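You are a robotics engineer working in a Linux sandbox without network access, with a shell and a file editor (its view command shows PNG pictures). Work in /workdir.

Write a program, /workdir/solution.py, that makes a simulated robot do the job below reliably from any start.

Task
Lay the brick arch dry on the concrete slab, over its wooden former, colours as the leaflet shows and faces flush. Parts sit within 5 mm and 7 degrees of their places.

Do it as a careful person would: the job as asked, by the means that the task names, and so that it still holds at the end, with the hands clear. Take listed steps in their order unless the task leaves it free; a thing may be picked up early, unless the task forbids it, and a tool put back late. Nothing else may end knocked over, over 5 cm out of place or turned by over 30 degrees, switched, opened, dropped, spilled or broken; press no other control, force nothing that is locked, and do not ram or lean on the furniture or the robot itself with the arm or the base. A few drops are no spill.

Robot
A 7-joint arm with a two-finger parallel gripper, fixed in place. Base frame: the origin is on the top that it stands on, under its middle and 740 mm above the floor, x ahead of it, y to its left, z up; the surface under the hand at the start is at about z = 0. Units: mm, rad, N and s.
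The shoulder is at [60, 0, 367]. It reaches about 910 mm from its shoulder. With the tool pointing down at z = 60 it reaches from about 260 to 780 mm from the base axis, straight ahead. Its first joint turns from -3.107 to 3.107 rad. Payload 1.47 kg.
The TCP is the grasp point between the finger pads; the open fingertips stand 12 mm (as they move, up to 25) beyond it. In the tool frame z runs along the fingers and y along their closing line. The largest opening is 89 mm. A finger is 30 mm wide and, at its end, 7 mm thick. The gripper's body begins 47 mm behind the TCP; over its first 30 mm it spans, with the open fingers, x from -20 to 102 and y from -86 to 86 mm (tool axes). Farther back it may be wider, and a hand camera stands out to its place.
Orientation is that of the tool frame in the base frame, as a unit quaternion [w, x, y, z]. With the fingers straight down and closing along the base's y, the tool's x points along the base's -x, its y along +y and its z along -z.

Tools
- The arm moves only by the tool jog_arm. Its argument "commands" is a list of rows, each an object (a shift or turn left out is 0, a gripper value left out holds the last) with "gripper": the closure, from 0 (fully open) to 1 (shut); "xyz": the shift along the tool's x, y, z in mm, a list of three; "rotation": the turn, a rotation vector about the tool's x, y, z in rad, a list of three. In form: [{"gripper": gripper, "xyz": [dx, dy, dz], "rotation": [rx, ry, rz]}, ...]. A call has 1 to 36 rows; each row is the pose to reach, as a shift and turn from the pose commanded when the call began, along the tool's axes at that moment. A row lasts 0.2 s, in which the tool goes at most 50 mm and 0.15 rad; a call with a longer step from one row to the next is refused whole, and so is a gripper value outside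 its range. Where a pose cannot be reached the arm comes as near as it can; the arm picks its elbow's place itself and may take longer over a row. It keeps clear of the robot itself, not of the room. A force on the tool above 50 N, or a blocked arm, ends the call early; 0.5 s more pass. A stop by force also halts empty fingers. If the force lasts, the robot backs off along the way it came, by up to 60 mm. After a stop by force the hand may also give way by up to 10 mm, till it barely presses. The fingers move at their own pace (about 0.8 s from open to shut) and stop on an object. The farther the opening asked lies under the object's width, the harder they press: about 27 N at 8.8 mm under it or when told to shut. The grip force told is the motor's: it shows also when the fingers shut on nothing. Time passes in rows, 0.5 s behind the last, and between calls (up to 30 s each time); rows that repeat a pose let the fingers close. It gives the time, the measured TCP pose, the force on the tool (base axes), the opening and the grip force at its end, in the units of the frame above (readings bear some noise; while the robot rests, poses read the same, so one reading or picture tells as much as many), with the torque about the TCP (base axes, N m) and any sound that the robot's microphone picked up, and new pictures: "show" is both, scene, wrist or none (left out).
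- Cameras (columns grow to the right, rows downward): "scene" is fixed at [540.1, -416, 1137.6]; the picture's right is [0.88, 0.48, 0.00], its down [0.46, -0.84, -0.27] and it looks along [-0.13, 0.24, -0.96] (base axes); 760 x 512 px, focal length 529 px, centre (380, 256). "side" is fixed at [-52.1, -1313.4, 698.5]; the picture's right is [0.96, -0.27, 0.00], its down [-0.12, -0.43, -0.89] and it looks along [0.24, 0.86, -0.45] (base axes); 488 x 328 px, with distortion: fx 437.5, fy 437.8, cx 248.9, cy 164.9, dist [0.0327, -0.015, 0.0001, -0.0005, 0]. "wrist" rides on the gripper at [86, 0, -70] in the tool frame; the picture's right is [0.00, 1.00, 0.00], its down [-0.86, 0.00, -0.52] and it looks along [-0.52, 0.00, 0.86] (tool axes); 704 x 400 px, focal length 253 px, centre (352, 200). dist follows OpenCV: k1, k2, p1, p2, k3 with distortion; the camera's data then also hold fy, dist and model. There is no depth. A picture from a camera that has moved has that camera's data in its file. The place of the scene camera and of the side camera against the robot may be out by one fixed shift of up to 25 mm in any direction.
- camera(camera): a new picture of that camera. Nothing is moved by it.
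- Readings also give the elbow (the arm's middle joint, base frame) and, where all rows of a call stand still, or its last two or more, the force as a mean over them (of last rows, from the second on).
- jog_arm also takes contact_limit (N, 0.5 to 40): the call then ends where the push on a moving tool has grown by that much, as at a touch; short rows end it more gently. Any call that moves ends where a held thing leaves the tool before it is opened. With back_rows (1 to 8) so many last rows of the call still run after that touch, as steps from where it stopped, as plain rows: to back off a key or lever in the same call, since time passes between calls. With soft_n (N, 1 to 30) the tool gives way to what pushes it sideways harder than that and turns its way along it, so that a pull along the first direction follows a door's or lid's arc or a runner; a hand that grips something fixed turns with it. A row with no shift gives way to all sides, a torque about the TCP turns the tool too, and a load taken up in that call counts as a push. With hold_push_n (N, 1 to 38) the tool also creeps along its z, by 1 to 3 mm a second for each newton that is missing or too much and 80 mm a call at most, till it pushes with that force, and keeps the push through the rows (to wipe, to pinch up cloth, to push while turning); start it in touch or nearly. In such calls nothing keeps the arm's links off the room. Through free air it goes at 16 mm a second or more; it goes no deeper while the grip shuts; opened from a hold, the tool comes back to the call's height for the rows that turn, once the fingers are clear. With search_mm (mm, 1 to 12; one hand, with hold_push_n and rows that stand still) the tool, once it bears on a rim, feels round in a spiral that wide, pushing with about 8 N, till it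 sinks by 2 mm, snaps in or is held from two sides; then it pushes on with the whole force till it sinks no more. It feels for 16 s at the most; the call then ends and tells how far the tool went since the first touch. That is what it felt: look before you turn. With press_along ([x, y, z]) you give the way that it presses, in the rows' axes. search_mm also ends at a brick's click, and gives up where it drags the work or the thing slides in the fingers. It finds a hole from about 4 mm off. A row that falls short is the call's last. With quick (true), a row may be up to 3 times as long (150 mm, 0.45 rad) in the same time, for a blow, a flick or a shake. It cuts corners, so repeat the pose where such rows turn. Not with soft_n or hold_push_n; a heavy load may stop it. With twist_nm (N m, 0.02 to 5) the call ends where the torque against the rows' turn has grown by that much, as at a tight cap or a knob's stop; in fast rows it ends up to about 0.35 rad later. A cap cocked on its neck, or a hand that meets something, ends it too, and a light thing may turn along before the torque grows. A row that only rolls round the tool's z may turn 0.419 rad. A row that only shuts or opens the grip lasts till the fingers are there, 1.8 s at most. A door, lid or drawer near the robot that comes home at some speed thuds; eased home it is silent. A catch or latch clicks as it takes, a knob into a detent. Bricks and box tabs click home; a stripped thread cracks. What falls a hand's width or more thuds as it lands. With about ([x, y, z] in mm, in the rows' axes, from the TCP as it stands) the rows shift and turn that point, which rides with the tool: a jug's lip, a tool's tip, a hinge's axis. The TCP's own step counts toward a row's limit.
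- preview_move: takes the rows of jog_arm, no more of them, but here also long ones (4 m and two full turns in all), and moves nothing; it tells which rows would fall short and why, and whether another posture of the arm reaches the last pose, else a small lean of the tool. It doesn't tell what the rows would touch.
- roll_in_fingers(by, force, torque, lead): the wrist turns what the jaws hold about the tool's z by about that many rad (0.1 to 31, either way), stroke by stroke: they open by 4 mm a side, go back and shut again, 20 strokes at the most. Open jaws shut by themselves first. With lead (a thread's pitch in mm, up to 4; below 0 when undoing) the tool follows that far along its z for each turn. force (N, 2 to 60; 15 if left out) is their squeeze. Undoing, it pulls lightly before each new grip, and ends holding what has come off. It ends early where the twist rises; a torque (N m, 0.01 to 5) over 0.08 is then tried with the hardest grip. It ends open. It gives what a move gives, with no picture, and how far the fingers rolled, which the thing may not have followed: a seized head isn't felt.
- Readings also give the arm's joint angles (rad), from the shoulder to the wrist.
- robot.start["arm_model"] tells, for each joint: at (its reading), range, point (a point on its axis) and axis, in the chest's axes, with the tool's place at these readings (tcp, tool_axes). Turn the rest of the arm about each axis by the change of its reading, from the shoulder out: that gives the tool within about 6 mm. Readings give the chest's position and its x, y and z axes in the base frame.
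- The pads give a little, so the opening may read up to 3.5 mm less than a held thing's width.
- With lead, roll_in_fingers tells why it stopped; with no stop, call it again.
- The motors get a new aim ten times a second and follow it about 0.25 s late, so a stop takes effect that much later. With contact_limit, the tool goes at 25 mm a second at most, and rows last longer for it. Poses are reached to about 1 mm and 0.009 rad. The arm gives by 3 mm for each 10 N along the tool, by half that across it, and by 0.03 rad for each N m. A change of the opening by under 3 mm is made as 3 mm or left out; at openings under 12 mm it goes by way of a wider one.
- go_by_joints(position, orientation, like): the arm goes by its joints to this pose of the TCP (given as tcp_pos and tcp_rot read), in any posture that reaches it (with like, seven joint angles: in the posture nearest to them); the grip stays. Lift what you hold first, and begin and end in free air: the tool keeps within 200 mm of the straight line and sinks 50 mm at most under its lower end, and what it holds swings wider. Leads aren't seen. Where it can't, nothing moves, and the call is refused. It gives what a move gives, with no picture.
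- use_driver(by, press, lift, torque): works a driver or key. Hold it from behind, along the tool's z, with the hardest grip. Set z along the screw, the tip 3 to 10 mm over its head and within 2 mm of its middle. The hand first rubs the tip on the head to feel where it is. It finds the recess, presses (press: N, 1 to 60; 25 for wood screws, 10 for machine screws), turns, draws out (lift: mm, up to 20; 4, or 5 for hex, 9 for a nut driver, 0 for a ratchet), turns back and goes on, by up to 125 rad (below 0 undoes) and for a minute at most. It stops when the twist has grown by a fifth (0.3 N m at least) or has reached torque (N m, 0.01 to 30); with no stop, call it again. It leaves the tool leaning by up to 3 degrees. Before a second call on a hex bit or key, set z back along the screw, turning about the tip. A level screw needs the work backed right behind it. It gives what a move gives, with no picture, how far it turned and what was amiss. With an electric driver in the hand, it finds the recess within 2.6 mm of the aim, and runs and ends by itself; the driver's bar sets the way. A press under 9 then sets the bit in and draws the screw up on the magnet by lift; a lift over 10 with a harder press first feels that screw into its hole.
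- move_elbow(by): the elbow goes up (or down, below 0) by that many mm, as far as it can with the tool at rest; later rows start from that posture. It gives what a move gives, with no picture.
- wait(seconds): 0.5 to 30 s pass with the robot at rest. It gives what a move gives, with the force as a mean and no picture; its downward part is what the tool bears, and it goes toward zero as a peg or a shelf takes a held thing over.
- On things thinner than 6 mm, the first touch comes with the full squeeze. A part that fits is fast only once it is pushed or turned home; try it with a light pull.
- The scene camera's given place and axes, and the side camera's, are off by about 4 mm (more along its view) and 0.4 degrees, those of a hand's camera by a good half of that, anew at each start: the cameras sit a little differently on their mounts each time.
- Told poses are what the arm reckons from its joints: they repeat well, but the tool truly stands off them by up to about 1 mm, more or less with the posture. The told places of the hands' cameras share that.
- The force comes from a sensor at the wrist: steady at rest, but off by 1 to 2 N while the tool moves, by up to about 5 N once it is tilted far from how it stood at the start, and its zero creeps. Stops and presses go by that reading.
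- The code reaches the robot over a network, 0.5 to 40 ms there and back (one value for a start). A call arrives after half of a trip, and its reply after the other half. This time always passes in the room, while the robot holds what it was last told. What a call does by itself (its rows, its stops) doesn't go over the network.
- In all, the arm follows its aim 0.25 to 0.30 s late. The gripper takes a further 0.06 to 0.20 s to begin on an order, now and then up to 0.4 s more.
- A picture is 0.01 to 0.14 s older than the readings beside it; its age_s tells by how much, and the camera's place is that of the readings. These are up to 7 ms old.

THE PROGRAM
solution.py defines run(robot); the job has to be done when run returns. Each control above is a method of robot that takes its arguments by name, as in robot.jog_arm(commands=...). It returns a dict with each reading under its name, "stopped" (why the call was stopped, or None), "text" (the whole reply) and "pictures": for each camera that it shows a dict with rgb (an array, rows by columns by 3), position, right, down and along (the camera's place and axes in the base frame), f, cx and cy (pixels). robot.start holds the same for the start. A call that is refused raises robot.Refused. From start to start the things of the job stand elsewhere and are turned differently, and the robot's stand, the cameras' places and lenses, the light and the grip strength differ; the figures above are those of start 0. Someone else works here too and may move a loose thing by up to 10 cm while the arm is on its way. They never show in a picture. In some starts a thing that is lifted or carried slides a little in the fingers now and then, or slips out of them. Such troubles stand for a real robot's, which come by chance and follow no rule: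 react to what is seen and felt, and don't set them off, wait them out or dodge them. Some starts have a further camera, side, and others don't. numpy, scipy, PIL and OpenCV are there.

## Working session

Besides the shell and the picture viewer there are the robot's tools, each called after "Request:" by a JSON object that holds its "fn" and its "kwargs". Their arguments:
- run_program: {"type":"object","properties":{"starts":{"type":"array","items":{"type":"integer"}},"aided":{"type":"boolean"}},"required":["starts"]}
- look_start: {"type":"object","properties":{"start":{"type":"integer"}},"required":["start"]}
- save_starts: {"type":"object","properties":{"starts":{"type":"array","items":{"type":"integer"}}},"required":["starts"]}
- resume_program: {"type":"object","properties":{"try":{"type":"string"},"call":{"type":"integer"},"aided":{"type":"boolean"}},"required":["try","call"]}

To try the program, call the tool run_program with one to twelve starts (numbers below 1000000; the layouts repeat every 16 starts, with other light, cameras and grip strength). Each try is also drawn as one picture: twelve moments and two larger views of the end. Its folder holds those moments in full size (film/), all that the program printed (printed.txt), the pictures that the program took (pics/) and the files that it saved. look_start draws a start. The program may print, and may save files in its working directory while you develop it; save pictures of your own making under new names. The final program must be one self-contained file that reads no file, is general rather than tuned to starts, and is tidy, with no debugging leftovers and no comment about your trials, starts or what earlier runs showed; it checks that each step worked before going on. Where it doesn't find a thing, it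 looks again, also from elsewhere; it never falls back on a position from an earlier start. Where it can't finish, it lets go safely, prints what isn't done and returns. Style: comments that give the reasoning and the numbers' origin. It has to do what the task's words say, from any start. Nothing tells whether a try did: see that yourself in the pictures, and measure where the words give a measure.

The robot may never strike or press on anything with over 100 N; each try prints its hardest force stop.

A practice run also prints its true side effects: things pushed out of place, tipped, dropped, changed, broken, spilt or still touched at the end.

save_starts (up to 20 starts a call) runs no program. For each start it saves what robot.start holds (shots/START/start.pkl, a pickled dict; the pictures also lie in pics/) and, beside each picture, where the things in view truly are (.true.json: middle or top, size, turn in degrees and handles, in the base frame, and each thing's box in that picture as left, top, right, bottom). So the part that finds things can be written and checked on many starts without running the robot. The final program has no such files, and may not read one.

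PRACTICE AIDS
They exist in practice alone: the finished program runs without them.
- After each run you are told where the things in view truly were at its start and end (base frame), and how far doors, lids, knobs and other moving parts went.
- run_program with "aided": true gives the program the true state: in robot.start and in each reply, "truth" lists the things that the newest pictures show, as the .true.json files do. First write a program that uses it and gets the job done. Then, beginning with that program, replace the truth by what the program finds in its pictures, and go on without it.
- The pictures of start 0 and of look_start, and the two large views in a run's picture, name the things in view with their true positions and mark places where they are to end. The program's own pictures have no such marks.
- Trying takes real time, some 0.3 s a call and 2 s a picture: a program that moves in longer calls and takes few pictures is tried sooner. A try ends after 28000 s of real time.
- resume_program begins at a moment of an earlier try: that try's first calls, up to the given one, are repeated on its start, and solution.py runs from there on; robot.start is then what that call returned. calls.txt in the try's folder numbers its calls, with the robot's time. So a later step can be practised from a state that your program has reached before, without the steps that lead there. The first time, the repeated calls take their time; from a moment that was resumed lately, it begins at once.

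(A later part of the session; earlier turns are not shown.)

```bash
cd /workdir; cat src/p6_site.py
```

```text
# ---------------------------------------------------------------------------------------------
# Knowing where everything is
# ---------------------------------------------------------------------------------------------

class Trouble(Exception):
    """The job cannot go on."""


class Site:
    """What is known of the table and of all on it, kept up to date from the wrist camera."""

    def __init__(self, arm):
        self.arm = arm
        self.balance = self.table = self.wall = self.slab = None
        self.correction = np.eye(4)
        self.fixtures = [STAND, COLUMN]
        self.parts = []
        self.seats = arch_seats(np.eye(4))
        self.held = None        # its pose is in the tool frame
        self.arch_in_doubt = False
        self.queried = []       # parts of the arch that have looked wrong since it last grew

    @property
    def in_hand(self):
        return self.held.at(self.arm.tool @ self.held.T)

    @property
    def visible(self):
        return self.fixtures + self.parts + ([self.in_hand] if self.held else [])

    @property
    def obstacles(self):
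        return [self.wall] + self.fixtures + self.parts

    def floor(self, points):
        """The height of the table or the slab under the points."""
        if self.slab is None:
            return np.zeros(len(points))
        local = place(inverse(self.slab.T), points)
        return self.slab.T[2, 3] * (abs(local[:, :2]) < SLAB.corners.max(0)[:2]).all(1)

    def on_slab(self, thing):
        return self.floor(thing.centre[None])[0] > 0

    def settled(self, thing):
        """The thing set flat on the table; None if it leans or lies on something else."""
        flat = thing.settled()
        distance, angle = thing.error_to(flat.T)
        return flat if distance < 3 and angle < 0.07 else None

    def missing(self):
        """One seat for each part that is known neither on the table nor in the hand."""
        seats = list(self.seats)
        for part in self.parts + [self.held] * bool(self.held):
            taken = next((seat for seat in seats if seat.suits(part)), None)
            seats = [seat for seat in seats if seat is not taken]
        return seats

    def filling(self, seat):
        """The part that sits well in this seat, if any."""
        return next((part for part in self.parts
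                     if seat.suits(part) and (part.error_to(seat.T) < GOOD_FIT).all()), None)

    # Getting about

    def go_over(self, goal, onward=()):
        """Move the hand to above the goal; False unless it can go on there and to the poses after.

        The arm picks its posture as it rises, so the swing is planned anew after each rise.
        """
        arm, cramped = self.arm, False
        if abs(arm.wanted - arm.opening) > 3 and not self.held:
            arm.grip(arm.wanted)
        for _ in range(12):
            way = route(arm.aim, arm.joints, goal, arm.opening, self.held, self.obstacles,
                        self.table)
            if way and way[0] is arm.aim:
                return (all(arm.swing(joints) for joints in way[1])
                        and (not onward or arm.can_follow([goal, *onward])))
            if cramped and not way or way and not arm.line(way[0], 40):
                break
            if not way:
                cramped = True
                self.withdraw()
        log('  NO ROUTE', goal[:3, 3])  #DEV
        return False

    def go_to(self, goal, onward=()):
        return self.go_over(goal, onward) and self.arm.line(goal, 40)

    def withdraw(self):
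        """Get the hand out of a tight place, gently and by the roomiest way."""
        arm, obstacles = self.arm, Obstacles(self.obstacles)
        back = -arm.aim[:3, 2]
        ways = [unit(Z + share * back) for share in (0, 0.5, 1, 3, 100)]

        def room(way):
            tools = [shifted(arm.aim, way * distance) for distance in (8, 20, 35, 60)]
            gaps = [obstacles.hand_gap(T, arm.opening) for T in tools]
            if self.held:
                gaps += [obstacles.gap(place(T @ self.held.T, self.held.kind.skin)) for T in tools]
            return np.minimum(gaps, 10).sum() + 5 * way[2]

        arm.line(shifted(arm.aim, 60 * max(ways, key=room)), contact_limit=20)

    # Taking pictures

    def views_of(self, pictures):
        return [View(p, self.balance, self.correction, p["opening"]) for p in pictures]

    def look(self):
        return self.views_of([self.arm.picture()])[0]

    def pictures_from(self, poses):
        """Pictures from those of the poses that are in reach and well clear of everything."""
        obstacles = Obstacles(self.obstacles)
        return [self.arm.picture() for T in poses
                if min(obstacles.hand_gap(T, FULL_OPENING), obstacles.arm_gap(T)) > 25
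                and self.go_to(T)]

    def tour(self, offset=0.0):
        """Pictures of the whole table: a near ring looking inward, a far ring looking down."""
        poses = []
        for radius, lean in ((270, 0.15), (610, 0.5)):
            ring = [aimed_at(place(pose(SHOULDER * [1, 1, 0], Z * b), X * radius), 480, b, lean)
                    for b in np.arange(120, -121, -5) * DEG + offset]
            ring = [T for T in ring if self.wall.distance(T[:3, 3]) > 150
                    and inside_table(self.table, T[:3, 3]) > -30]
            poses = poses[::-1] + thinned(ring, len(ring) // 6 + 2)
        return self.pictures_from(poses)

    def round_about(self, point, height, slants=None):
        """Pictures of one spot with the TCP that high, at these headings and leans of the hand.

        If none are given: from both sides and from beyond it, as seen from the robot.
        """
        bearing = np.arctan2(point[1], point[0] - SHOULDER[0])
        slants = slants or [(bearing + heading, lean) for heading, lean in (
            (1.5, 0.05), (1.5, 0.8), (0, 0.05), (0, 0.7), (-1.5, 0.8), (-1.5, 0.05))]
        trials = [[aimed_at(point, d, *slant) for d in range(200, 900, 10)] for slant in slants]
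        return self.pictures_from([next(T for T in poses if T[2, 3] > height) for poses in trials])

    # Finding things

    def find_table(self, pictures, views_of):
        hues_seen = [hue for hue in (table_hue(picture["rgb"]) for picture in pictures) if hue]
        if not hues_seen:
            raise Trouble("the table is not to be seen")
        self.balance = np.median(hues_seen, 0)
        views = views_of(pictures)
        self.table = table_outline(views)
        self.wall = wall_behind(self.table)
        return views

    def survey(self):
        """Find the leaflet and the slab, fit the camera's mount to the slab, find the parts."""
        self.find_table([self.arm.robot.start["pictures"]["scene"]],
                        lambda pictures: [View(pictures[0], self.balance)])
        # Until all is known the hand stays well above the leaflet's top, the highest thing here.
        up, upright = raised(self.arm.aim, 370)
        if self.arm.line(up) and upright is not None:
            self.arm.swing(upright)
        pictures = []
        for offset in (0, 12 * DEG, -12 * DEG):
            pictures += self.tour(offset)
            views = self.find_table(pictures, self.views_of)
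            leaflet = search(views, self.fixtures, self.table, [LEAFLET], GREY, self.floor,
                             [GREY, BEIGE, RED])
            slab = search(views, self.fixtures + leaflet, self.table, [SLAB], GREY, self.floor)
            if slab and leaflet:
                break
        else:
            raise Trouble("the slab and the leaflet were not both found")
        slab, leaflet = slab[0], leaflet[0]
        self.fixtures += [leaflet, slab]
        views += self.views_of(self.round_about(slab.centre, 310))
        self.correction = calibrate(views, [slab], self.fixtures, self.correction)
        self.slab, self.seats = slab, arch_seats(slab.T)
        # The leaflet's outline says little about its place along the table: that is tried by steps.
        trials = [fit_edges(leaflet.at(leaflet.T @ pose(Y * shift)), views, [slab], ON_TABLE,
                            reaches=(4, 2)) for shift in range(-40, 41, 10)]
        leaflet.T = max(trials, key=lambda trial: edge_match(trial, views, [slab])).T
        log('slab', slab.T[:3, 3], turn_of(slab.T), 'mount', self.correction[:3, 3], turn_of(self.correction) * 1000, len(views), 'leaflet', leaflet.centre, edge_match(leaflet, views, [slab]))  #DEV
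        self.find_parts(views)

    def find_parts(self, views, near=None):
        """Search pictures for the missing parts; near a given spot also for ones that lean."""
        for colour, family in SORTS:
            def wanted():
                return [seat.kind for seat in self.missing()
                        if seat.colour == colour and seat.kind in family]

            if wanted():
                kinds = [kind for kind in family if kind in wanted()]
                self.parts += search(views, self.visible, self.table, kinds, colour, self.floor,
                                     most=len(wanted()))
            for kind in family:     # one too many of a kind was taken for the wrong one
                alike = [p for p in self.parts if p.kind is kind and p.colour == colour]
                if wanted() and len(alike) > sum(seat.suits(p) for seat in self.seats for p in alike[:1]):
                    self.parts.remove(min(alike, key=lambda p: edge_match(p, views, self.visible)))
                    self.parts += search(views, self.visible, self.table, wanted()[:1], colour, self.floor)
            for kind in wanted() if near is not None else []:
                self.parts += search_anyhow(views, self.visible, self.table, [kind], colour, near)
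        log('found', len(self.parts), 'missing', *map(str, self.missing()))  #DEV

    def refit(self, part, views):
        """The part as the pictures show it near its known pose, and how well that matches."""
        flat = self.settled(part)
        others = [thing for thing in self.visible if thing is not part]

        def fit_from(T):
            fitted = fit_edges(part.at(T), views, others, NEAR_FLAT if flat else NEARBY,
                               reaches=(5, 3, 2, 1.5, 1))
            return fitted, merit(fitted, views, others)

        start = (flat or part).T
        fitted, match = fit_from(start)
        if match < 0.75:        # it may have been knocked farther than one fit reaches
            nudges = itertools.product((-8, 0, 8), (-8, 0, 8), (-0.2, 0, 0.2))
            trials = [fit_from(pose(part.centre + (x, y, 0), Z * turn) @ shifted(start, -part.centre))
                      for x, y, turn in nudges]
            best = max(trials, key=lambda trial: trial[1])
            fitted, match = best if best[1] > match + 0.1 else (fitted, match)
        log('  refit', str(part), fitted.centre, 'moved', fitted.centre - part.centre, fitted.error_to(part.T)[1] / DEG, 'match', match, bool(flat))  #DEV
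        return fitted, match

    def remeasure(self, part, view):
        """Take a part's pose from a close picture; if it does not show there, forget it."""
        seen, match = self.refit(part, [view])
        part.T = seen.T
        if match < 0.6:
            self.parts.remove(part)
            self.arch_in_doubt |= self.on_slab(part)
            if not self.on_slab(part):
                self.find_parts([view])
        self.update(view)

    def review(self, views):
        """Forget the loose parts where the pictures show bare table; doubt the arch likewise.

        In the shade between the bricks the former looks grey, so that does not count against it.
        """
        for part in list(self.parts):
            share = colour_shares(part, views, self.visible)
            wrong = share.sum() - share[part.colour] - share[GREY] * (part.kind is FORMER)
            if self.on_slab(part) and wrong > 0.5 and part not in self.queried:
                log('  doubt', str(part), part.centre, share)  #DEV
                self.queried.append(part)
                self.arch_in_doubt = True
            elif not self.on_slab(part) and share[TABLE] > 0.15:
                log('  gone', str(part), part.centre, share)  #DEV
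                self.parts.remove(part)

    def update(self, view):
        """Take in what one picture shows to have moved."""
        count = len(self.parts)
        self.review([view])
        if len(self.parts) < count:
            self.find_parts([view])

    def inspect_arch(self):
        """Measure all that stands on the slab anew, from its far face, its ends and above."""
        face = self.slab.T[:3, 1] * np.sign(self.slab.T[:3, 1] @ (self.slab.centre - SHOULDER))
        facing = np.arctan2(face[1], face[0])
        slants = [(facing + heading, lean) for heading, lean in (
            (1.3, 0.0), (0.6, -0.3), (0, 0.6), (0, -0.3), (-0.6, -0.3), (-1.3, 0.0))]
        views = self.views_of(self.round_about(place(self.slab.T, Z * 110), 330, slants))
        self.check_arch(views)

    def check_arch(self, views):
        """Bring the poses of the parts on the slab in line with these pictures, from the top down.

        Of a brick in the arch only one face shows, which fixes it poorly along the line of sight.
        So it is fitted freely only where the pictures do not bear out a pose close to its own.
        """
        for part in sorted(filter(self.on_slab, self.parts), key=lambda part: -part.centre[2]):
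            if colour_shares(part, views, self.visible).sum() > 0.7:
                others = [thing for thing in self.visible if thing is not part]
                close = fit_edges(part, views, others, UNMOVED)
                match = merit(close, views, others)
                seen, free_match = (close, match) if match > 0.75 else self.refit(part, views)
                if free_match > max(match + 0.2, 0.72):
                    part.T = seen.T
                elif match > 0.6:
                    part.T = close.T
                else:
                    self.parts.remove(part)
        for seat in self.seats[::-1]:       # a part that is missed may be in or near its seat
            if any(seat.suits(other) for other in self.missing()) and not overlaps(seat, self.parts):
                part = Thing(seat.kind, seat.colour, seat.T)
                if colour_shares(part, views, self.visible)[seat.colour] > 0.5:
                    seen, match = self.refit(part, views)
                    self.parts += [seen] if match > 0.72 else []
        log('  ARCH', [[round(v, 1) for v in min((p.error_to(s.T) / [1, DEG] for p in self.parts if s.suits(p)), key=sum, default=[99])] for s in self.seats])  #DEV
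        self.review(views)
        if self.missing():
            self.find_parts(views, self.slab.centre)
        self.arch_in_doubt = False

    def recover(self, near, offset):
        """Look for the missing parts round a spot, and failing that all over the table."""
        near = near * [1, 1, 0]
        for take in (lambda: self.round_about(near, 310), lambda: self.tour(offset)):
            if self.missing():
                views = self.views_of(take())
                self.review(views)
                self.find_parts(views, near)

    # Measuring at close range

    def drift(self, view):
        """The small shift by which this picture shows the slab and the former off their poses.

        It takes out the arm's own error near the seat. Without a plain sight of both it is nil.
        """
        former = self.filling(self.seats[0])
        guide = Thing(SLAB_WITH_FORMER, GREY, self.slab.T)
        others = [thing for thing in self.visible if thing not in (former, self.slab)]
        fitted = fit_edges(guide, [view], others, DRIFT, reaches=(2.5, 1.5, 1, 1))
        log('  drift', place(inverse(guide.T), fitted.T[:3, 3]), turn_of(inverse(guide.T) @ fitted.T) * 1000, edge_match(fitted, [view], others))  #DEV
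        plain = former and edge_match(fitted, [view], others) > 0.8
        return fitted.T @ inverse(guide.T) if plain else np.eye(4)

    def fit_held(self, view):
        """The held part's pose in the tool frame as a picture shows it, and how well it matches."""
        expected, pads = self.held.at(view.tool @ self.held.T), view.tool @ pose(Z * 6)

        def slipped(slips):
            return np.array([pads @ pose([x, 0, z], Y * turn * DEG) @ inverse(pads) @ expected.T
                             for x, z, turn in slips])

        def fit_from(T, reach, spread=IN_FINGERS):
            part = fit_edges(expected.at(T), [view], self.parts, spread, pads,
                             reaches=(reach, 3, 2, 1.5, 1))
            return merit(part, [view], self.parts), inverse(view.tool) @ part.T

        # Of the former little but the round crown shows, so it takes more to prove that it turned.
        spread, margin = (UNTURNED, 0.12) if expected.kind is FORMER else (IN_FINGERS, 0.03)
        first, trials = fit_from(expected.T, 6, spread), []
        if first[0] < 0.92:     # the two edges of a face seen nearly edge-on are easily mixed up
            trials += [fit_from(T, 3) for T in slipped(3 * np.vstack([np.eye(3), -np.eye(3)]))]
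        if max(match for match, _ in [first, *trials]) < 0.8:       # it has slid or turned far
            poses = slipped(itertools.product(range(-24, 25, 4), range(-12, 45, 4),
                                              range(-48, 49, 6)))
            scores = Evidence([view], [expected.colour], []).score(expected.kind, poses, 12)
            trials += [fit_from(poses[k], 6) for k in np.argsort(-scores)[:40:2]]
        best = max(trials, key=lambda trial: trial[0], default=first)
        match, T = best if best[0] > first[0] + margin else first
        return self.held.at(T), match

    def measure_held(self, view):
        """Measure, in free air, how the part sits in the fingers; False if that does not show."""
        held, match = self.fit_held(view)
        log('  held', held.centre - self.held.centre, turn_of(held.T @ inverse(self.held.T)) / DEG, 'match', match)  #DEV
        if match > 0.5:
            self.held = held
        return match > 0.5

    def has_slid(self, view):
        """Whether another pose in the fingers now fits the picture clearly better, or none does.

        Near the seat the neighbours' edges may mislead a fit, so small changes are not taken up.
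        """
        before = merit(self.held.at(view.tool @ self.held.T), [view], self.parts)
        held, match = self.fit_held(view)
        log('  slid?', held.error_to(self.held.T) / [1, DEG], 'match', match, before)  #DEV
        if (held.error_to(self.held.T) > [1.5, 2 * DEG]).any() and match > max(before + 0.12, 0.5):
            self.held = held
            return True
        return max(before, match) < 0.4
```

```bash
cd /workdir; cat src/p7_work.py; cat dev/rt.py dev/pt.py
```

```text
# ---------------------------------------------------------------------------------------------
# Building
# ---------------------------------------------------------------------------------------------

class Mason:
    """Brings the parts to their seats one by one, and puts right what goes wrong on the way."""

    def __init__(self, arm, site):
        self.arm, self.site = arm, site
        self.barred = []        # poses of the tool at which a grasp has just failed
        self.width = 0.0        # of what is held

    def laid(self):
        """For each seat, the part that sits well in it and on well laid ones; else None."""
        parts = []
        for k, seat in enumerate(self.site.seats):
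            below = parts[-2:] if seat.kind is KEYSTONE else parts[max(k - 2, 0):][:1]
            parts.append(self.site.filling(seat) if all(below) else None)
        return parts

    def build(self):
        site = self.site
        searches, lost, checked = 0, 0, False
        for _ in range(110):
            if _time.time() > T0 + 2600: raise Trouble('DEV time limit')  #DEV
            laid = self.laid()
            seat = None if all(laid) else site.seats[laid.index(None)]
            lacking = seat and not any(seat.suits(p) and p not in laid for p in site.parts)
            if site.held:
                self.unload()
            elif site.arch_in_doubt or not (seat or checked):
                self.arm.set_opening(FULL_OPENING)
                site.inspect_arch()
                checked = True
            elif not seat:
                return
            elif len(site.missing()) > lost or lacking:
                searches = searches + 1 if len(site.missing()) <= lost else 0
                if searches > 2:
                    raise Trouble(f"a {seat} is nowhere to be seen")
                self.arm.set_opening(FULL_OPENING)
                site.recover(self.arm.tool[:3, 3], searches * 10 * DEG)
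                lost = len(site.missing())
            else:
                checked, lost = False, len(site.missing())
                self.make_move(*self.choose(seat, laid))
        raise Trouble("too many attempts have failed")

    def choose(self, seat, laid):
        """The next part to move, with its grasp and where it goes."""
        site = self.site
        things = site.obstacles
        spare = [part for part in site.parts if part not in laid]
        empty = [s for s, part in zip(site.seats, laid) if not part]
        astray = [part for part in spare
                  if min(s.distance(place(part.T, part.kind.skin)).min() for s in empty) < 4]

        def first(parts, plan):
            return next(((part, move) for part in parts if (move := plan(part))), None)

        def places(part):
            return resting_places(part, things, site.table, part.kind.stances)

        def aside(part):
            return any_move(part, places(part), things, self.barred)

        def make_room(parts, seats, limit=np.inf):
            return first(self.in_the_way(parts, seats, spare, limit), aside)

        # What lies where the arch is to be goes first, from the top down.
        if astray:
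            choice = first(sorted(astray, key=lambda part: -part.centre[2]), aside)
            for part in astray:
                choice = choice or make_room([part], places(part))
            if not choice:
                raise Trouble(f"a {astray[0]} lies in the way and cannot be taken")
            return choice
        # So does what the finished arch would shut in.
        finished = [site.wall, *site.fixtures, *site.seats]
        cornered = [part for part in spare
                    if site.slab.distance(part.centre) < 160 and not can_take(part, finished)]
        choice = first(cornered, lambda part: best_move(
            part, [seat] * seat.suits(part), things, self.barred, EASY) or aside(part))
        if choice:
            return choice

        suited = [part for part in spare if seat.suits(part)]
        best, cost = None, np.inf
        for part in suited:
            move = best_move(part, [seat], things, self.barred, cost)
            best, cost = ((part, move), move[0]) if move else (best, cost)
        if cost < EASY:
            return best
        choice = make_room(suited, [seat], EASY) or first(
            suited, lambda part: move_to_regrip(part, seat, things, site.table, self.barred))
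        if choice and choice[1][0] + 0.3 < cost:
            return choice
        choice = best or make_room(suited, [seat])
        for part in suited:
            choice = (choice or make_room([part], places(part))
                      or first([part], lambda part: move_to_turn(part, seat, things, site.table, self.barred))
                      or first([part], aside))
        if not choice:
            raise Trouble(f"there is no way to bring a {seat}")
        return choice

    def in_the_way(self, parts, seats, spare, limit):
        """The loose parts that keep one of these parts from being taken to one of the seats."""
        fixed = [thing for thing in self.site.obstacles if thing not in spare]
        for part in parts:
            move = best_move(part, seats, fixed, self.barred, limit)
            if move:
                _, grasp, end = move
                alone = {other: Obstacles([other], table=False) for other in spare if other is not part}
                return [other for other, it in alone.items() if min(
                    *pick_gap(part, grasp, way_off(part), it, it), *put_gap(end, inverse(grasp.T), grasp.width, it)) < 5]
        return []

    def make_move(self, part, move):
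        _, grasp, seat = move
        log('MOVE', sum(map(bool, self.laid())), str(part), part.centre, '->', seat.centre, 'cost', move[0], 'w', grasp.width, 'lean', round(np.arccos(-.99999 * (part.T @ grasp.T)[2, 2]) / DEG), round(np.arccos(-.99999 * (seat.T @ grasp.T)[2, 2]) / DEG), 'real', _time.time() % 10000)  #DEV
        dump(self.site, f'state{self.arm.time:.0f}.pkl')  #DEV
        if self.has_way(part, grasp, seat) and self.pick(part, grasp) and self.put(seat):
            self.barred.clear()

    def has_way(self, part, grasp, seat):
        """Whether there is a way to carry the part from where it is to its seat."""
        if route(shifted(grasp.on(part), way_off(part)[-1]), None, offered(seat) @ grasp.T, grasp.width,
                 part.at(inverse(grasp.T)), [t for t in self.site.obstacles if t is not part], self.site.table):
            return True
        log('  no way')  #DEV
        self.barred.append(grasp.on(part))
        return False

    def pick(self, part, grasp):
        """Look at the part from just above, grip it and lift it; False if it is not held."""
        arm, site = self.arm, self.site
        arm.set_opening(grasp.opening)
        tool = grasp.on(part)
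        self.barred.append(tool)        # till the move has succeeded
        if not site.go_to(tool @ pose(-Z * HOVER), [tool, shifted(tool, way_off(part)[-1])]):
            return self.back_away()
        site.remeasure(part, site.look())
        rest = [thing for thing in site.obstacles if thing is not part]
        gaps = pick_gap(part, grasp, way_off(part), Obstacles(rest), Obstacles([*rest, part]))
        if part not in site.parts or least(gaps, 1.5) < 0:
            return False
        tool = grasp.on(part)
        if not (arm.line(tool @ pose(-Z * (HOVER - 15))) and arm.line(tool, contact_limit=8)):
            return self.back_away()
        arm.grip(grasp.width - 14)      # 9 mm under the width gives the full squeeze
        if grasp.skew: log('  SKEW', grasp.skew / DEG, grasp.width, arm.opening)  #DEV
        if not -5 < arm.opening - grasp.width < 3 + 40 * abs(grasp.skew):
            arm.grip(grasp.opening)
            return self.back_away()
        self.barred.pop()
        site.parts.remove(part)
        site.arch_in_doubt |= site.on_slab(part)    # what lay under it may have shifted too
        site.held, self.width = part.at(inverse(arm.tool) @ grasp.squared(part)), arm.opening
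        for shift in way_off(part):
            if not arm.line(shifted(tool, shift), 15):
                break
        return self.still_holding()

    def back_away(self):
        """Something was not where it was thought to be: get clear and look again."""
        log('  MISHAP', self.arm.stopped)  #DEV
        self.site.arch_in_doubt |= self.site.floor(self.arm.tool[None, :3, 3])[0] > 0
        self.site.withdraw()
        self.site.update(self.site.look())
        return False

    def still_holding(self):
        """When the part has slipped out, the fingers close to the opening that was asked for."""
        site = self.site
        if "left" in (self.arm.stopped or "") or "held" in (self.arm.stopped or ""):
            self.arm.follow([self.arm.aim])
        if site.held and self.arm.opening < self.arm.wanted + 5:
            log('  DROPPED', site.in_hand.centre)  #DEV
            site.arch_in_doubt |= site.slab.distance(site.in_hand.centre * [1, 1, 0]) < 120
            site.held = None
            site.withdraw()
        return site.held is not None

    def put(self, seat):
        """Set the held part down in a seat and let go; False if that did not come about."""
        arm, site = self.arm, self.site
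        for _ in range(5):
            end = seat.T @ inverse(site.held.T)
            arrived = site.go_over(offered(seat) @ inverse(site.held.T), [end, end @ pose(-Z * HOVER)])
            if not (self.still_holding() and arrived):
                return False
            view = site.look()
            known = site.measure_held(view)
            site.update(view)
            free = Obstacles(site.parts).gap(place(seat.T, seat.kind.skin)) > -3.5
            room = least(put_gap(seat, site.held.T, self.width, Obstacles(site.obstacles)), 1)
            if not (known and free and room > 0) or site.arch_in_doubt and site.on_slab(seat):
                log('  cannot put', known, free, room)  #DEV
                return False
            if np.greater(apart(end, seat.T @ inverse(site.held.T)), (10, 8 * DEG)).any():
                continue        # it has slid so far that the way down is another
            outcome = self.lower(seat)
            log('  outcome', outcome)  #DEV
            if outcome == "seated":
                self.let_go(site.on_slab(seat))
                return True
            if outcome == "dropped":
                return False
            site.arch_in_doubt |= site.on_slab(seat) and outcome == "blocked"
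            arm.line(shifted(arm.aim, OFFER * seat.way_out), 10, contact_limit=15)
            if not self.still_holding() or outcome == "blocked":
                return False
        return False

    def lower(self, seat):
        """Bring the held part into its seat, by sight and then by feel; says how that ended."""
        arm, site = self.arm, self.site
        drift = np.eye(4)

        def tool_at(gap):
            return shifted(drift @ seat.T, gap * seat.way_out) @ inverse(site.held.T)

        for gap in (OFFER, 6):
            arrived = arm.line(tool_at(gap), contact_limit=6)
            if not self.still_holding():
                return "dropped"
            if not arrived:
                break
            view, free_force = site.look(), arm.force
            if site.has_slid(view):
                return "slid"
            drift = site.drift(view) if site.on_slab(seat) else drift
        if not arrived and gap == OFFER:
            return "blocked"
        # The last of the way at 5 mm/s, for the arm stops a quarter of a second late. A part that
        # touches early is riding on a neighbour, and is eased the way that it is pushed. On the
        # flat rims of its sockets the former feels no such push, so it is tried to either side.
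        for aside in (3, -6, 9, -12, 0):
            if apart(arm.tool, tool_at(0))[0] > 3.5:
                arm.line(tool_at(2.5), 2, contact_limit=4)
            if not arm.stopped or apart(arm.tool, tool_at(0))[0] < 3.5:
                arm.line(tool_at(0), 1, contact_limit=4)
            if not self.still_holding():
                return "dropped"
            log('  at', place(inverse(site.slab.T), site.in_hand.centre) - place(inverse(site.slab.T), seat.centre), site.in_hand.error_to(seat.T)[1] / DEG, 'F', arm.force - free_force)  #DEV
            short = apart(arm.tool, tool_at(0))[0]
            if short < 2.8:
                return "seated"
            push = np.cross(seat.way_out, np.cross(arm.force - free_force, seat.way_out))
            ease = 0.7 * unit(push) * (np.linalg.norm(push) > 0.5)
            if seat.kind is FORMER and site.on_slab(seat) and short > 15:
                ease = ease + aside * seat.T[:3, 0]
            drift = shifted(drift, ease)
            arm.follow([shifted(arm.aim, 3 * seat.way_out), shifted(arm.aim, ease + 3 * seat.way_out)])
            if site.has_slid(site.look()):
                return "slid"
        return "blocked"

    def let_go(self, on_arch):
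        """Open, back away and see how the part has come to rest."""
        arm, site = self.arm, self.site
        part, site.held = site.in_hand, None
        site.parts.append(part)
        arm.grip(self.width + 14)
        arm.line(arm.aim @ pose(-Z * HOVER), 20)
        view = site.look()
        site.remeasure(part, view)
        if on_arch:
            part.T = inverse(site.drift(view)) @ part.T
            site.arch_in_doubt |= part not in self.laid()
            site.queried.clear()
        log('  LAID', [(k, place(inverse(site.slab.T), part.centre) - place(inverse(site.slab.T), s.centre), round(part.error_to(s.T)[1] / DEG, 1)) for k, s in enumerate(site.seats) if part.error_to(s.T)[0] < 15])  #DEV

    def unload(self):
        """Set a part that could not be laid down on a free spot of the table."""
        site = self.site
        if Obstacles(site.obstacles).gap(place(site.in_hand.T, site.held.kind.skin)) < 30:
            site.withdraw()
        if not self.still_holding():
            return
        site.measure_held(site.look())
        others, held = Obstacles(site.obstacles), site.held
        places = [Seat(s.kind, s.colour, s.T @ S, Z) for S in held.kind.symmetries
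                  for s in resting_places(held, site.obstacles, site.table, held.kind.stances[:3])]
        for seat in sorted(places, key=lambda seat: (seat.T @ inverse(held.T))[2, 2]):
            if least(put_gap(seat, held.T, self.width, others)) > 0:
                self.put(seat)
                return
        raise Trouble(f"there is no place to set the {held} down")

    def give_up(self):
        """Leave nothing in the fingers and the hand clear of the work."""
        arm, site = self.arm, self.site
        with contextlib.suppress(Trouble):
            for _ in range(3):
                if site.held:
                    self.unload()
        if site.held:       # straight down till it rests on something
            arm.line(shifted(arm.aim, -Z * arm.aim[2, 3]), contact_limit=5)
            arm.grip(self.width + 14)
            site.held = None
        if site.wall and Obstacles(site.obstacles).hand_gap(arm.aim, arm.opening) < 40:
            site.withdraw()


def run(robot):
    arm = Arm(robot)
    site = Site(arm)
    mason = Mason(arm, site)
    log('start', _time.time() % 10000)  #DEV
    try:
        site.survey()
        dump(site, 'world.pkl')  #DEV
        mason.build()
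        print("The arch is laid.")
    except (Trouble, robot.Refused) as why:
        dump(site, 'last.pkl')  #DEV
        print(f"Stopped: {why}.")
        with contextlib.suppress(robot.Refused):
            mason.give_up()
        left = [str(seat) for seat, part in zip(site.seats, mason.laid()) if not part]
        print("Not laid:", ", ".join(left) or "nothing, but the last check was not made")
    log('end', _time.time() % 10000, _time.process_time())  #DEV
# rt.py k n: carry routes of all layouts: margin to the table's edge, height above what lies below, share over the slab
from pt import *
RUNS=['012_start%d'%k for k in range(6)]+['013_start%d'%k for k in range(6,16)]
def moves(run):
    f=f'/workdir/v/moves_{run}.pkl'; site=world(run); m=Mason(None,site)
    plan=pickle.load(open(f,'rb')) if os.path.exists(f) else []; fresh=not plan
    for n in range(40):
        laid=m.laid()
        if all(laid): break
        if fresh:
            part,(c,g,end)=m.choose(site.seats[laid.index(None)],laid); plan.append((site.parts.index(part),g,end.T,end.way_out))
        k,g,T,w=plan[n]; part=site.parts[k]; end=Seat(part.kind,part.colour,T,w)
        yield site,part,g,end
        part.T=end.T if site.on_slab(end) else part.at(end.T).settled().T
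    pickle.dump(plan,open(f,'wb'))
def carry(site,part,g,end):
    start=shifted(g.on(part),way_off(part)[-1]); goal=offered(end)@g.T; load=part.at(inverse(g.T))
    r=route(start,None,goal,g.width,load,[t for t in site.obstacles if t is not part],site.table)
    if not r: return None
    up,qs=r; qs=[joints_for(up),*qs]; mid=[links(q)[0] for a,b in zip(qs,qs[1:]) for q in joint_steps(a,b)]; carry.n=len(qs)-1; carry.end=mid[-1][2,3]-goal[2,3]
    return [start,*straight(start,up),*mid,*straight(mid[-1],goal)],load
if __name__=='__main__':
    for run in RUNS[int(sys.argv[1])::int(sys.argv[2])]:
        out=[]; t0=time.time()
        for site,part,g,end in moves(run):
            c=carry(site,part,g,end)
            if not c: out.append('NONE'); continue
            P=np.array([place(T@c[1].T,part.kind.centre) for T in c[0]]); m=inside_table(site.table,P)
            over=np.array([site.slab.distance(p*[1,1,0])<25 for p in P]); seg=np.r_[0,np.linalg.norm(np.diff(P,axis=0),axis=1)]
            out.append(f'{m.min():.0f}{"*" if m.min()<min(m[0],90)-10 else ""}/{P[:,2].max()-end.centre[2]:.0f}/{carry.end:.0f}/{carry.n}')
        print(run[9:],' '.join(out),round(time.time()-t0),flush=True)
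# offline planner test on a try's world.pkl:  pt.py '<run glob>'
import sys,glob,os,time,pickle
sys.path.insert(0,'/workdir'); import solution; from solution import *
solution.log=lambda *a:None
KINDS=[STRAIGHT,WEDGE,KEYSTONE,FORMER,SLAB,LEAFLET]
def world(run,name='world'):
    table,w=pickle.load(open('/workdir/runs/'+run+'/'+name+'.pkl','rb'))
    things=[Thing(KINDS[k],c,T) for k,c,T in w]
    site=Site(None); site.table=table; site.wall=wall_behind(table)
    site.slab=[t for t in things if t.kind is SLAB][0]; site.seats=arch_seats(site.slab.T)
    site.fixtures+=[t for t in things if t.kind in KINDS[4:]]; site.parts=[t for t in things if t.kind in KINDS[:4]]
    return site
def play(site,steps=40,upto=16):
    m=Mason(None,site); out=[]; at=hand_down([450,0,370],0)
    for _ in range(steps):
        laid=m.laid()
        if all(laid[:upto]): break
        t0=time.time(); k=laid.index(None)
        try: part,(c,g,end)=m.choose(site.seats[k],laid)
        except Trouble as e: out.append(f'TROUBLE {k} {e} {time.time()-t0:.0f}s'); break
        tool=g.on(part)
        there=route(at,None,tool@pose(-Z*HOVER),g.opening,None,site.obstacles,site.table)
        back=route(shifted(tool,way_off(part)[-1]),None,offered(end)@g.T,g.width,part.at(inverse(g.T)),[t for t in site.obstacles if t is not part],site.table)
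        lean=lambda T: round(np.degrees(np.arccos(-(T@g.T)[2,2]*.99999)))
        out.append(f'{k}{"" if site.on_slab(end) else " ASIDE"+str(part.centre.round().astype(int))}:{c:.1f}{" SKEW%.0f"%(g.skew/DEG) if g.skew else ""}'+(f' w{g.width:.0f} {lean(part.T)}/{lean(end.T)}' if c>1.3 else '')+(f' {time.time()-t0:.0f}s' if time.time()-t0>5 else '')+('' if there and back else f' NOROUTE{bool(there)}{bool(back)}'))
        if not(there and back): m.barred.append(tool); continue
        m.barred.clear(); part.T=end.T if site.on_slab(end) else part.at(end.T).settled().T; at=end.T@g.T@pose(-Z*HOVER)
    else: out.append('TROUBLE endless')
    return out
def draw(site,extra=(),sc=.45):
    im=np.full((int(1700*sc),int(1300*sc),3),255,np.uint8)
    px=lambda p:np.c_[(p[:,0]+350)*sc,(950-p[:,1])*sc].astype(np.int32)
    cv2.polylines(im,[px(site.table)],True,(120,120,0))
    for t in [*site.fixtures,*site.parts,*extra]:
        for s in t.kind.body:
            c={GREY:(90,90,90),BEIGE:(60,170,210),RED:(0,0,220)}[t.colour]
            cv2.polylines(im,[cv2.convexHull(px(place(t.T,s.corners)))],True,(0,200,0) if any(t is e for e in extra) else c)
    return im
if __name__=='__main__':
    for run in [os.path.dirname(p)[14:] for a in sys.argv[1:] for p in sorted(glob.glob('/workdir/runs/'+a+'/world.pkl'))]:
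        t0=time.time(); print(run,' | '.join(play(world(run))),round(time.time()-t0),flush=True)
```

```bash
cd /workdir/dev; timeout 500 python pt.py '013_start7'
```

```text
013_start7 0 ASIDE[206 212  15]:0.9 | 0 ASIDE[104 252  15]:1.7 SKEW-8 w68 0/0 | 0:0.3 | 1:1.1 | 2:1.1 | 3:0.9 | 4 ASIDE[397 712  47]:2.1 SKEW-8 w57 20/20 | 4:1.1 | 5:0.9 | 6 ASIDE[206 513  47]:0.0 | 6 ASIDE[206 513  47]:0.0 | 6 ASIDE[206 513  47]:0.0 | 6 ASIDE[206 513  47]:0.0 | 6 ASIDE[206 513  47]:0.0 | 6 ASIDE[206 513  47]:0.0 | 6 ASIDE[206 513  47]:0.0 | 6 ASIDE[206 513  47]:0.0 | 6 ASIDE[206 513  47]:0.0 | 6 ASIDE[206 513  47]:0.0 | 6 ASIDE[206 513  47]:0.0 | 6 ASIDE[206 513  47]:0.0 | 6 ASIDE[206 513  47]:0.0 | 6 ASIDE[206 513  47]:0.0 | 6 ASIDE[206 513  47]:0.0 | 6 ASIDE[206 513  47]:0.0 | 6 ASIDE[206 513  47]:0.0 | 6 ASIDE[206 513  47]:0.0 | 6 ASIDE[206 513  47]:0.0 | 6 ASIDE[206 513  47]:0.0 | 6 ASIDE[206 513  47]:0.0 | 6 ASIDE[206 513  47]:0.0 | 6 ASIDE[206 513  47]:0.0 | 6 ASIDE[206 513  47]:0.0 | 6 ASIDE[206 513  47]:0.0 | 6 ASIDE[206 513  47]:0.0 | 6 ASIDE[206 513  47]:0.0 | 6 ASIDE[206 513  47]:0.0 | 6 ASIDE[206 513  47]:0.0 | 6 ASIDE[206 513  47]:0.0 | 6 ASIDE[206 513  47]:0.0 | TROUBLE endless 51
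```

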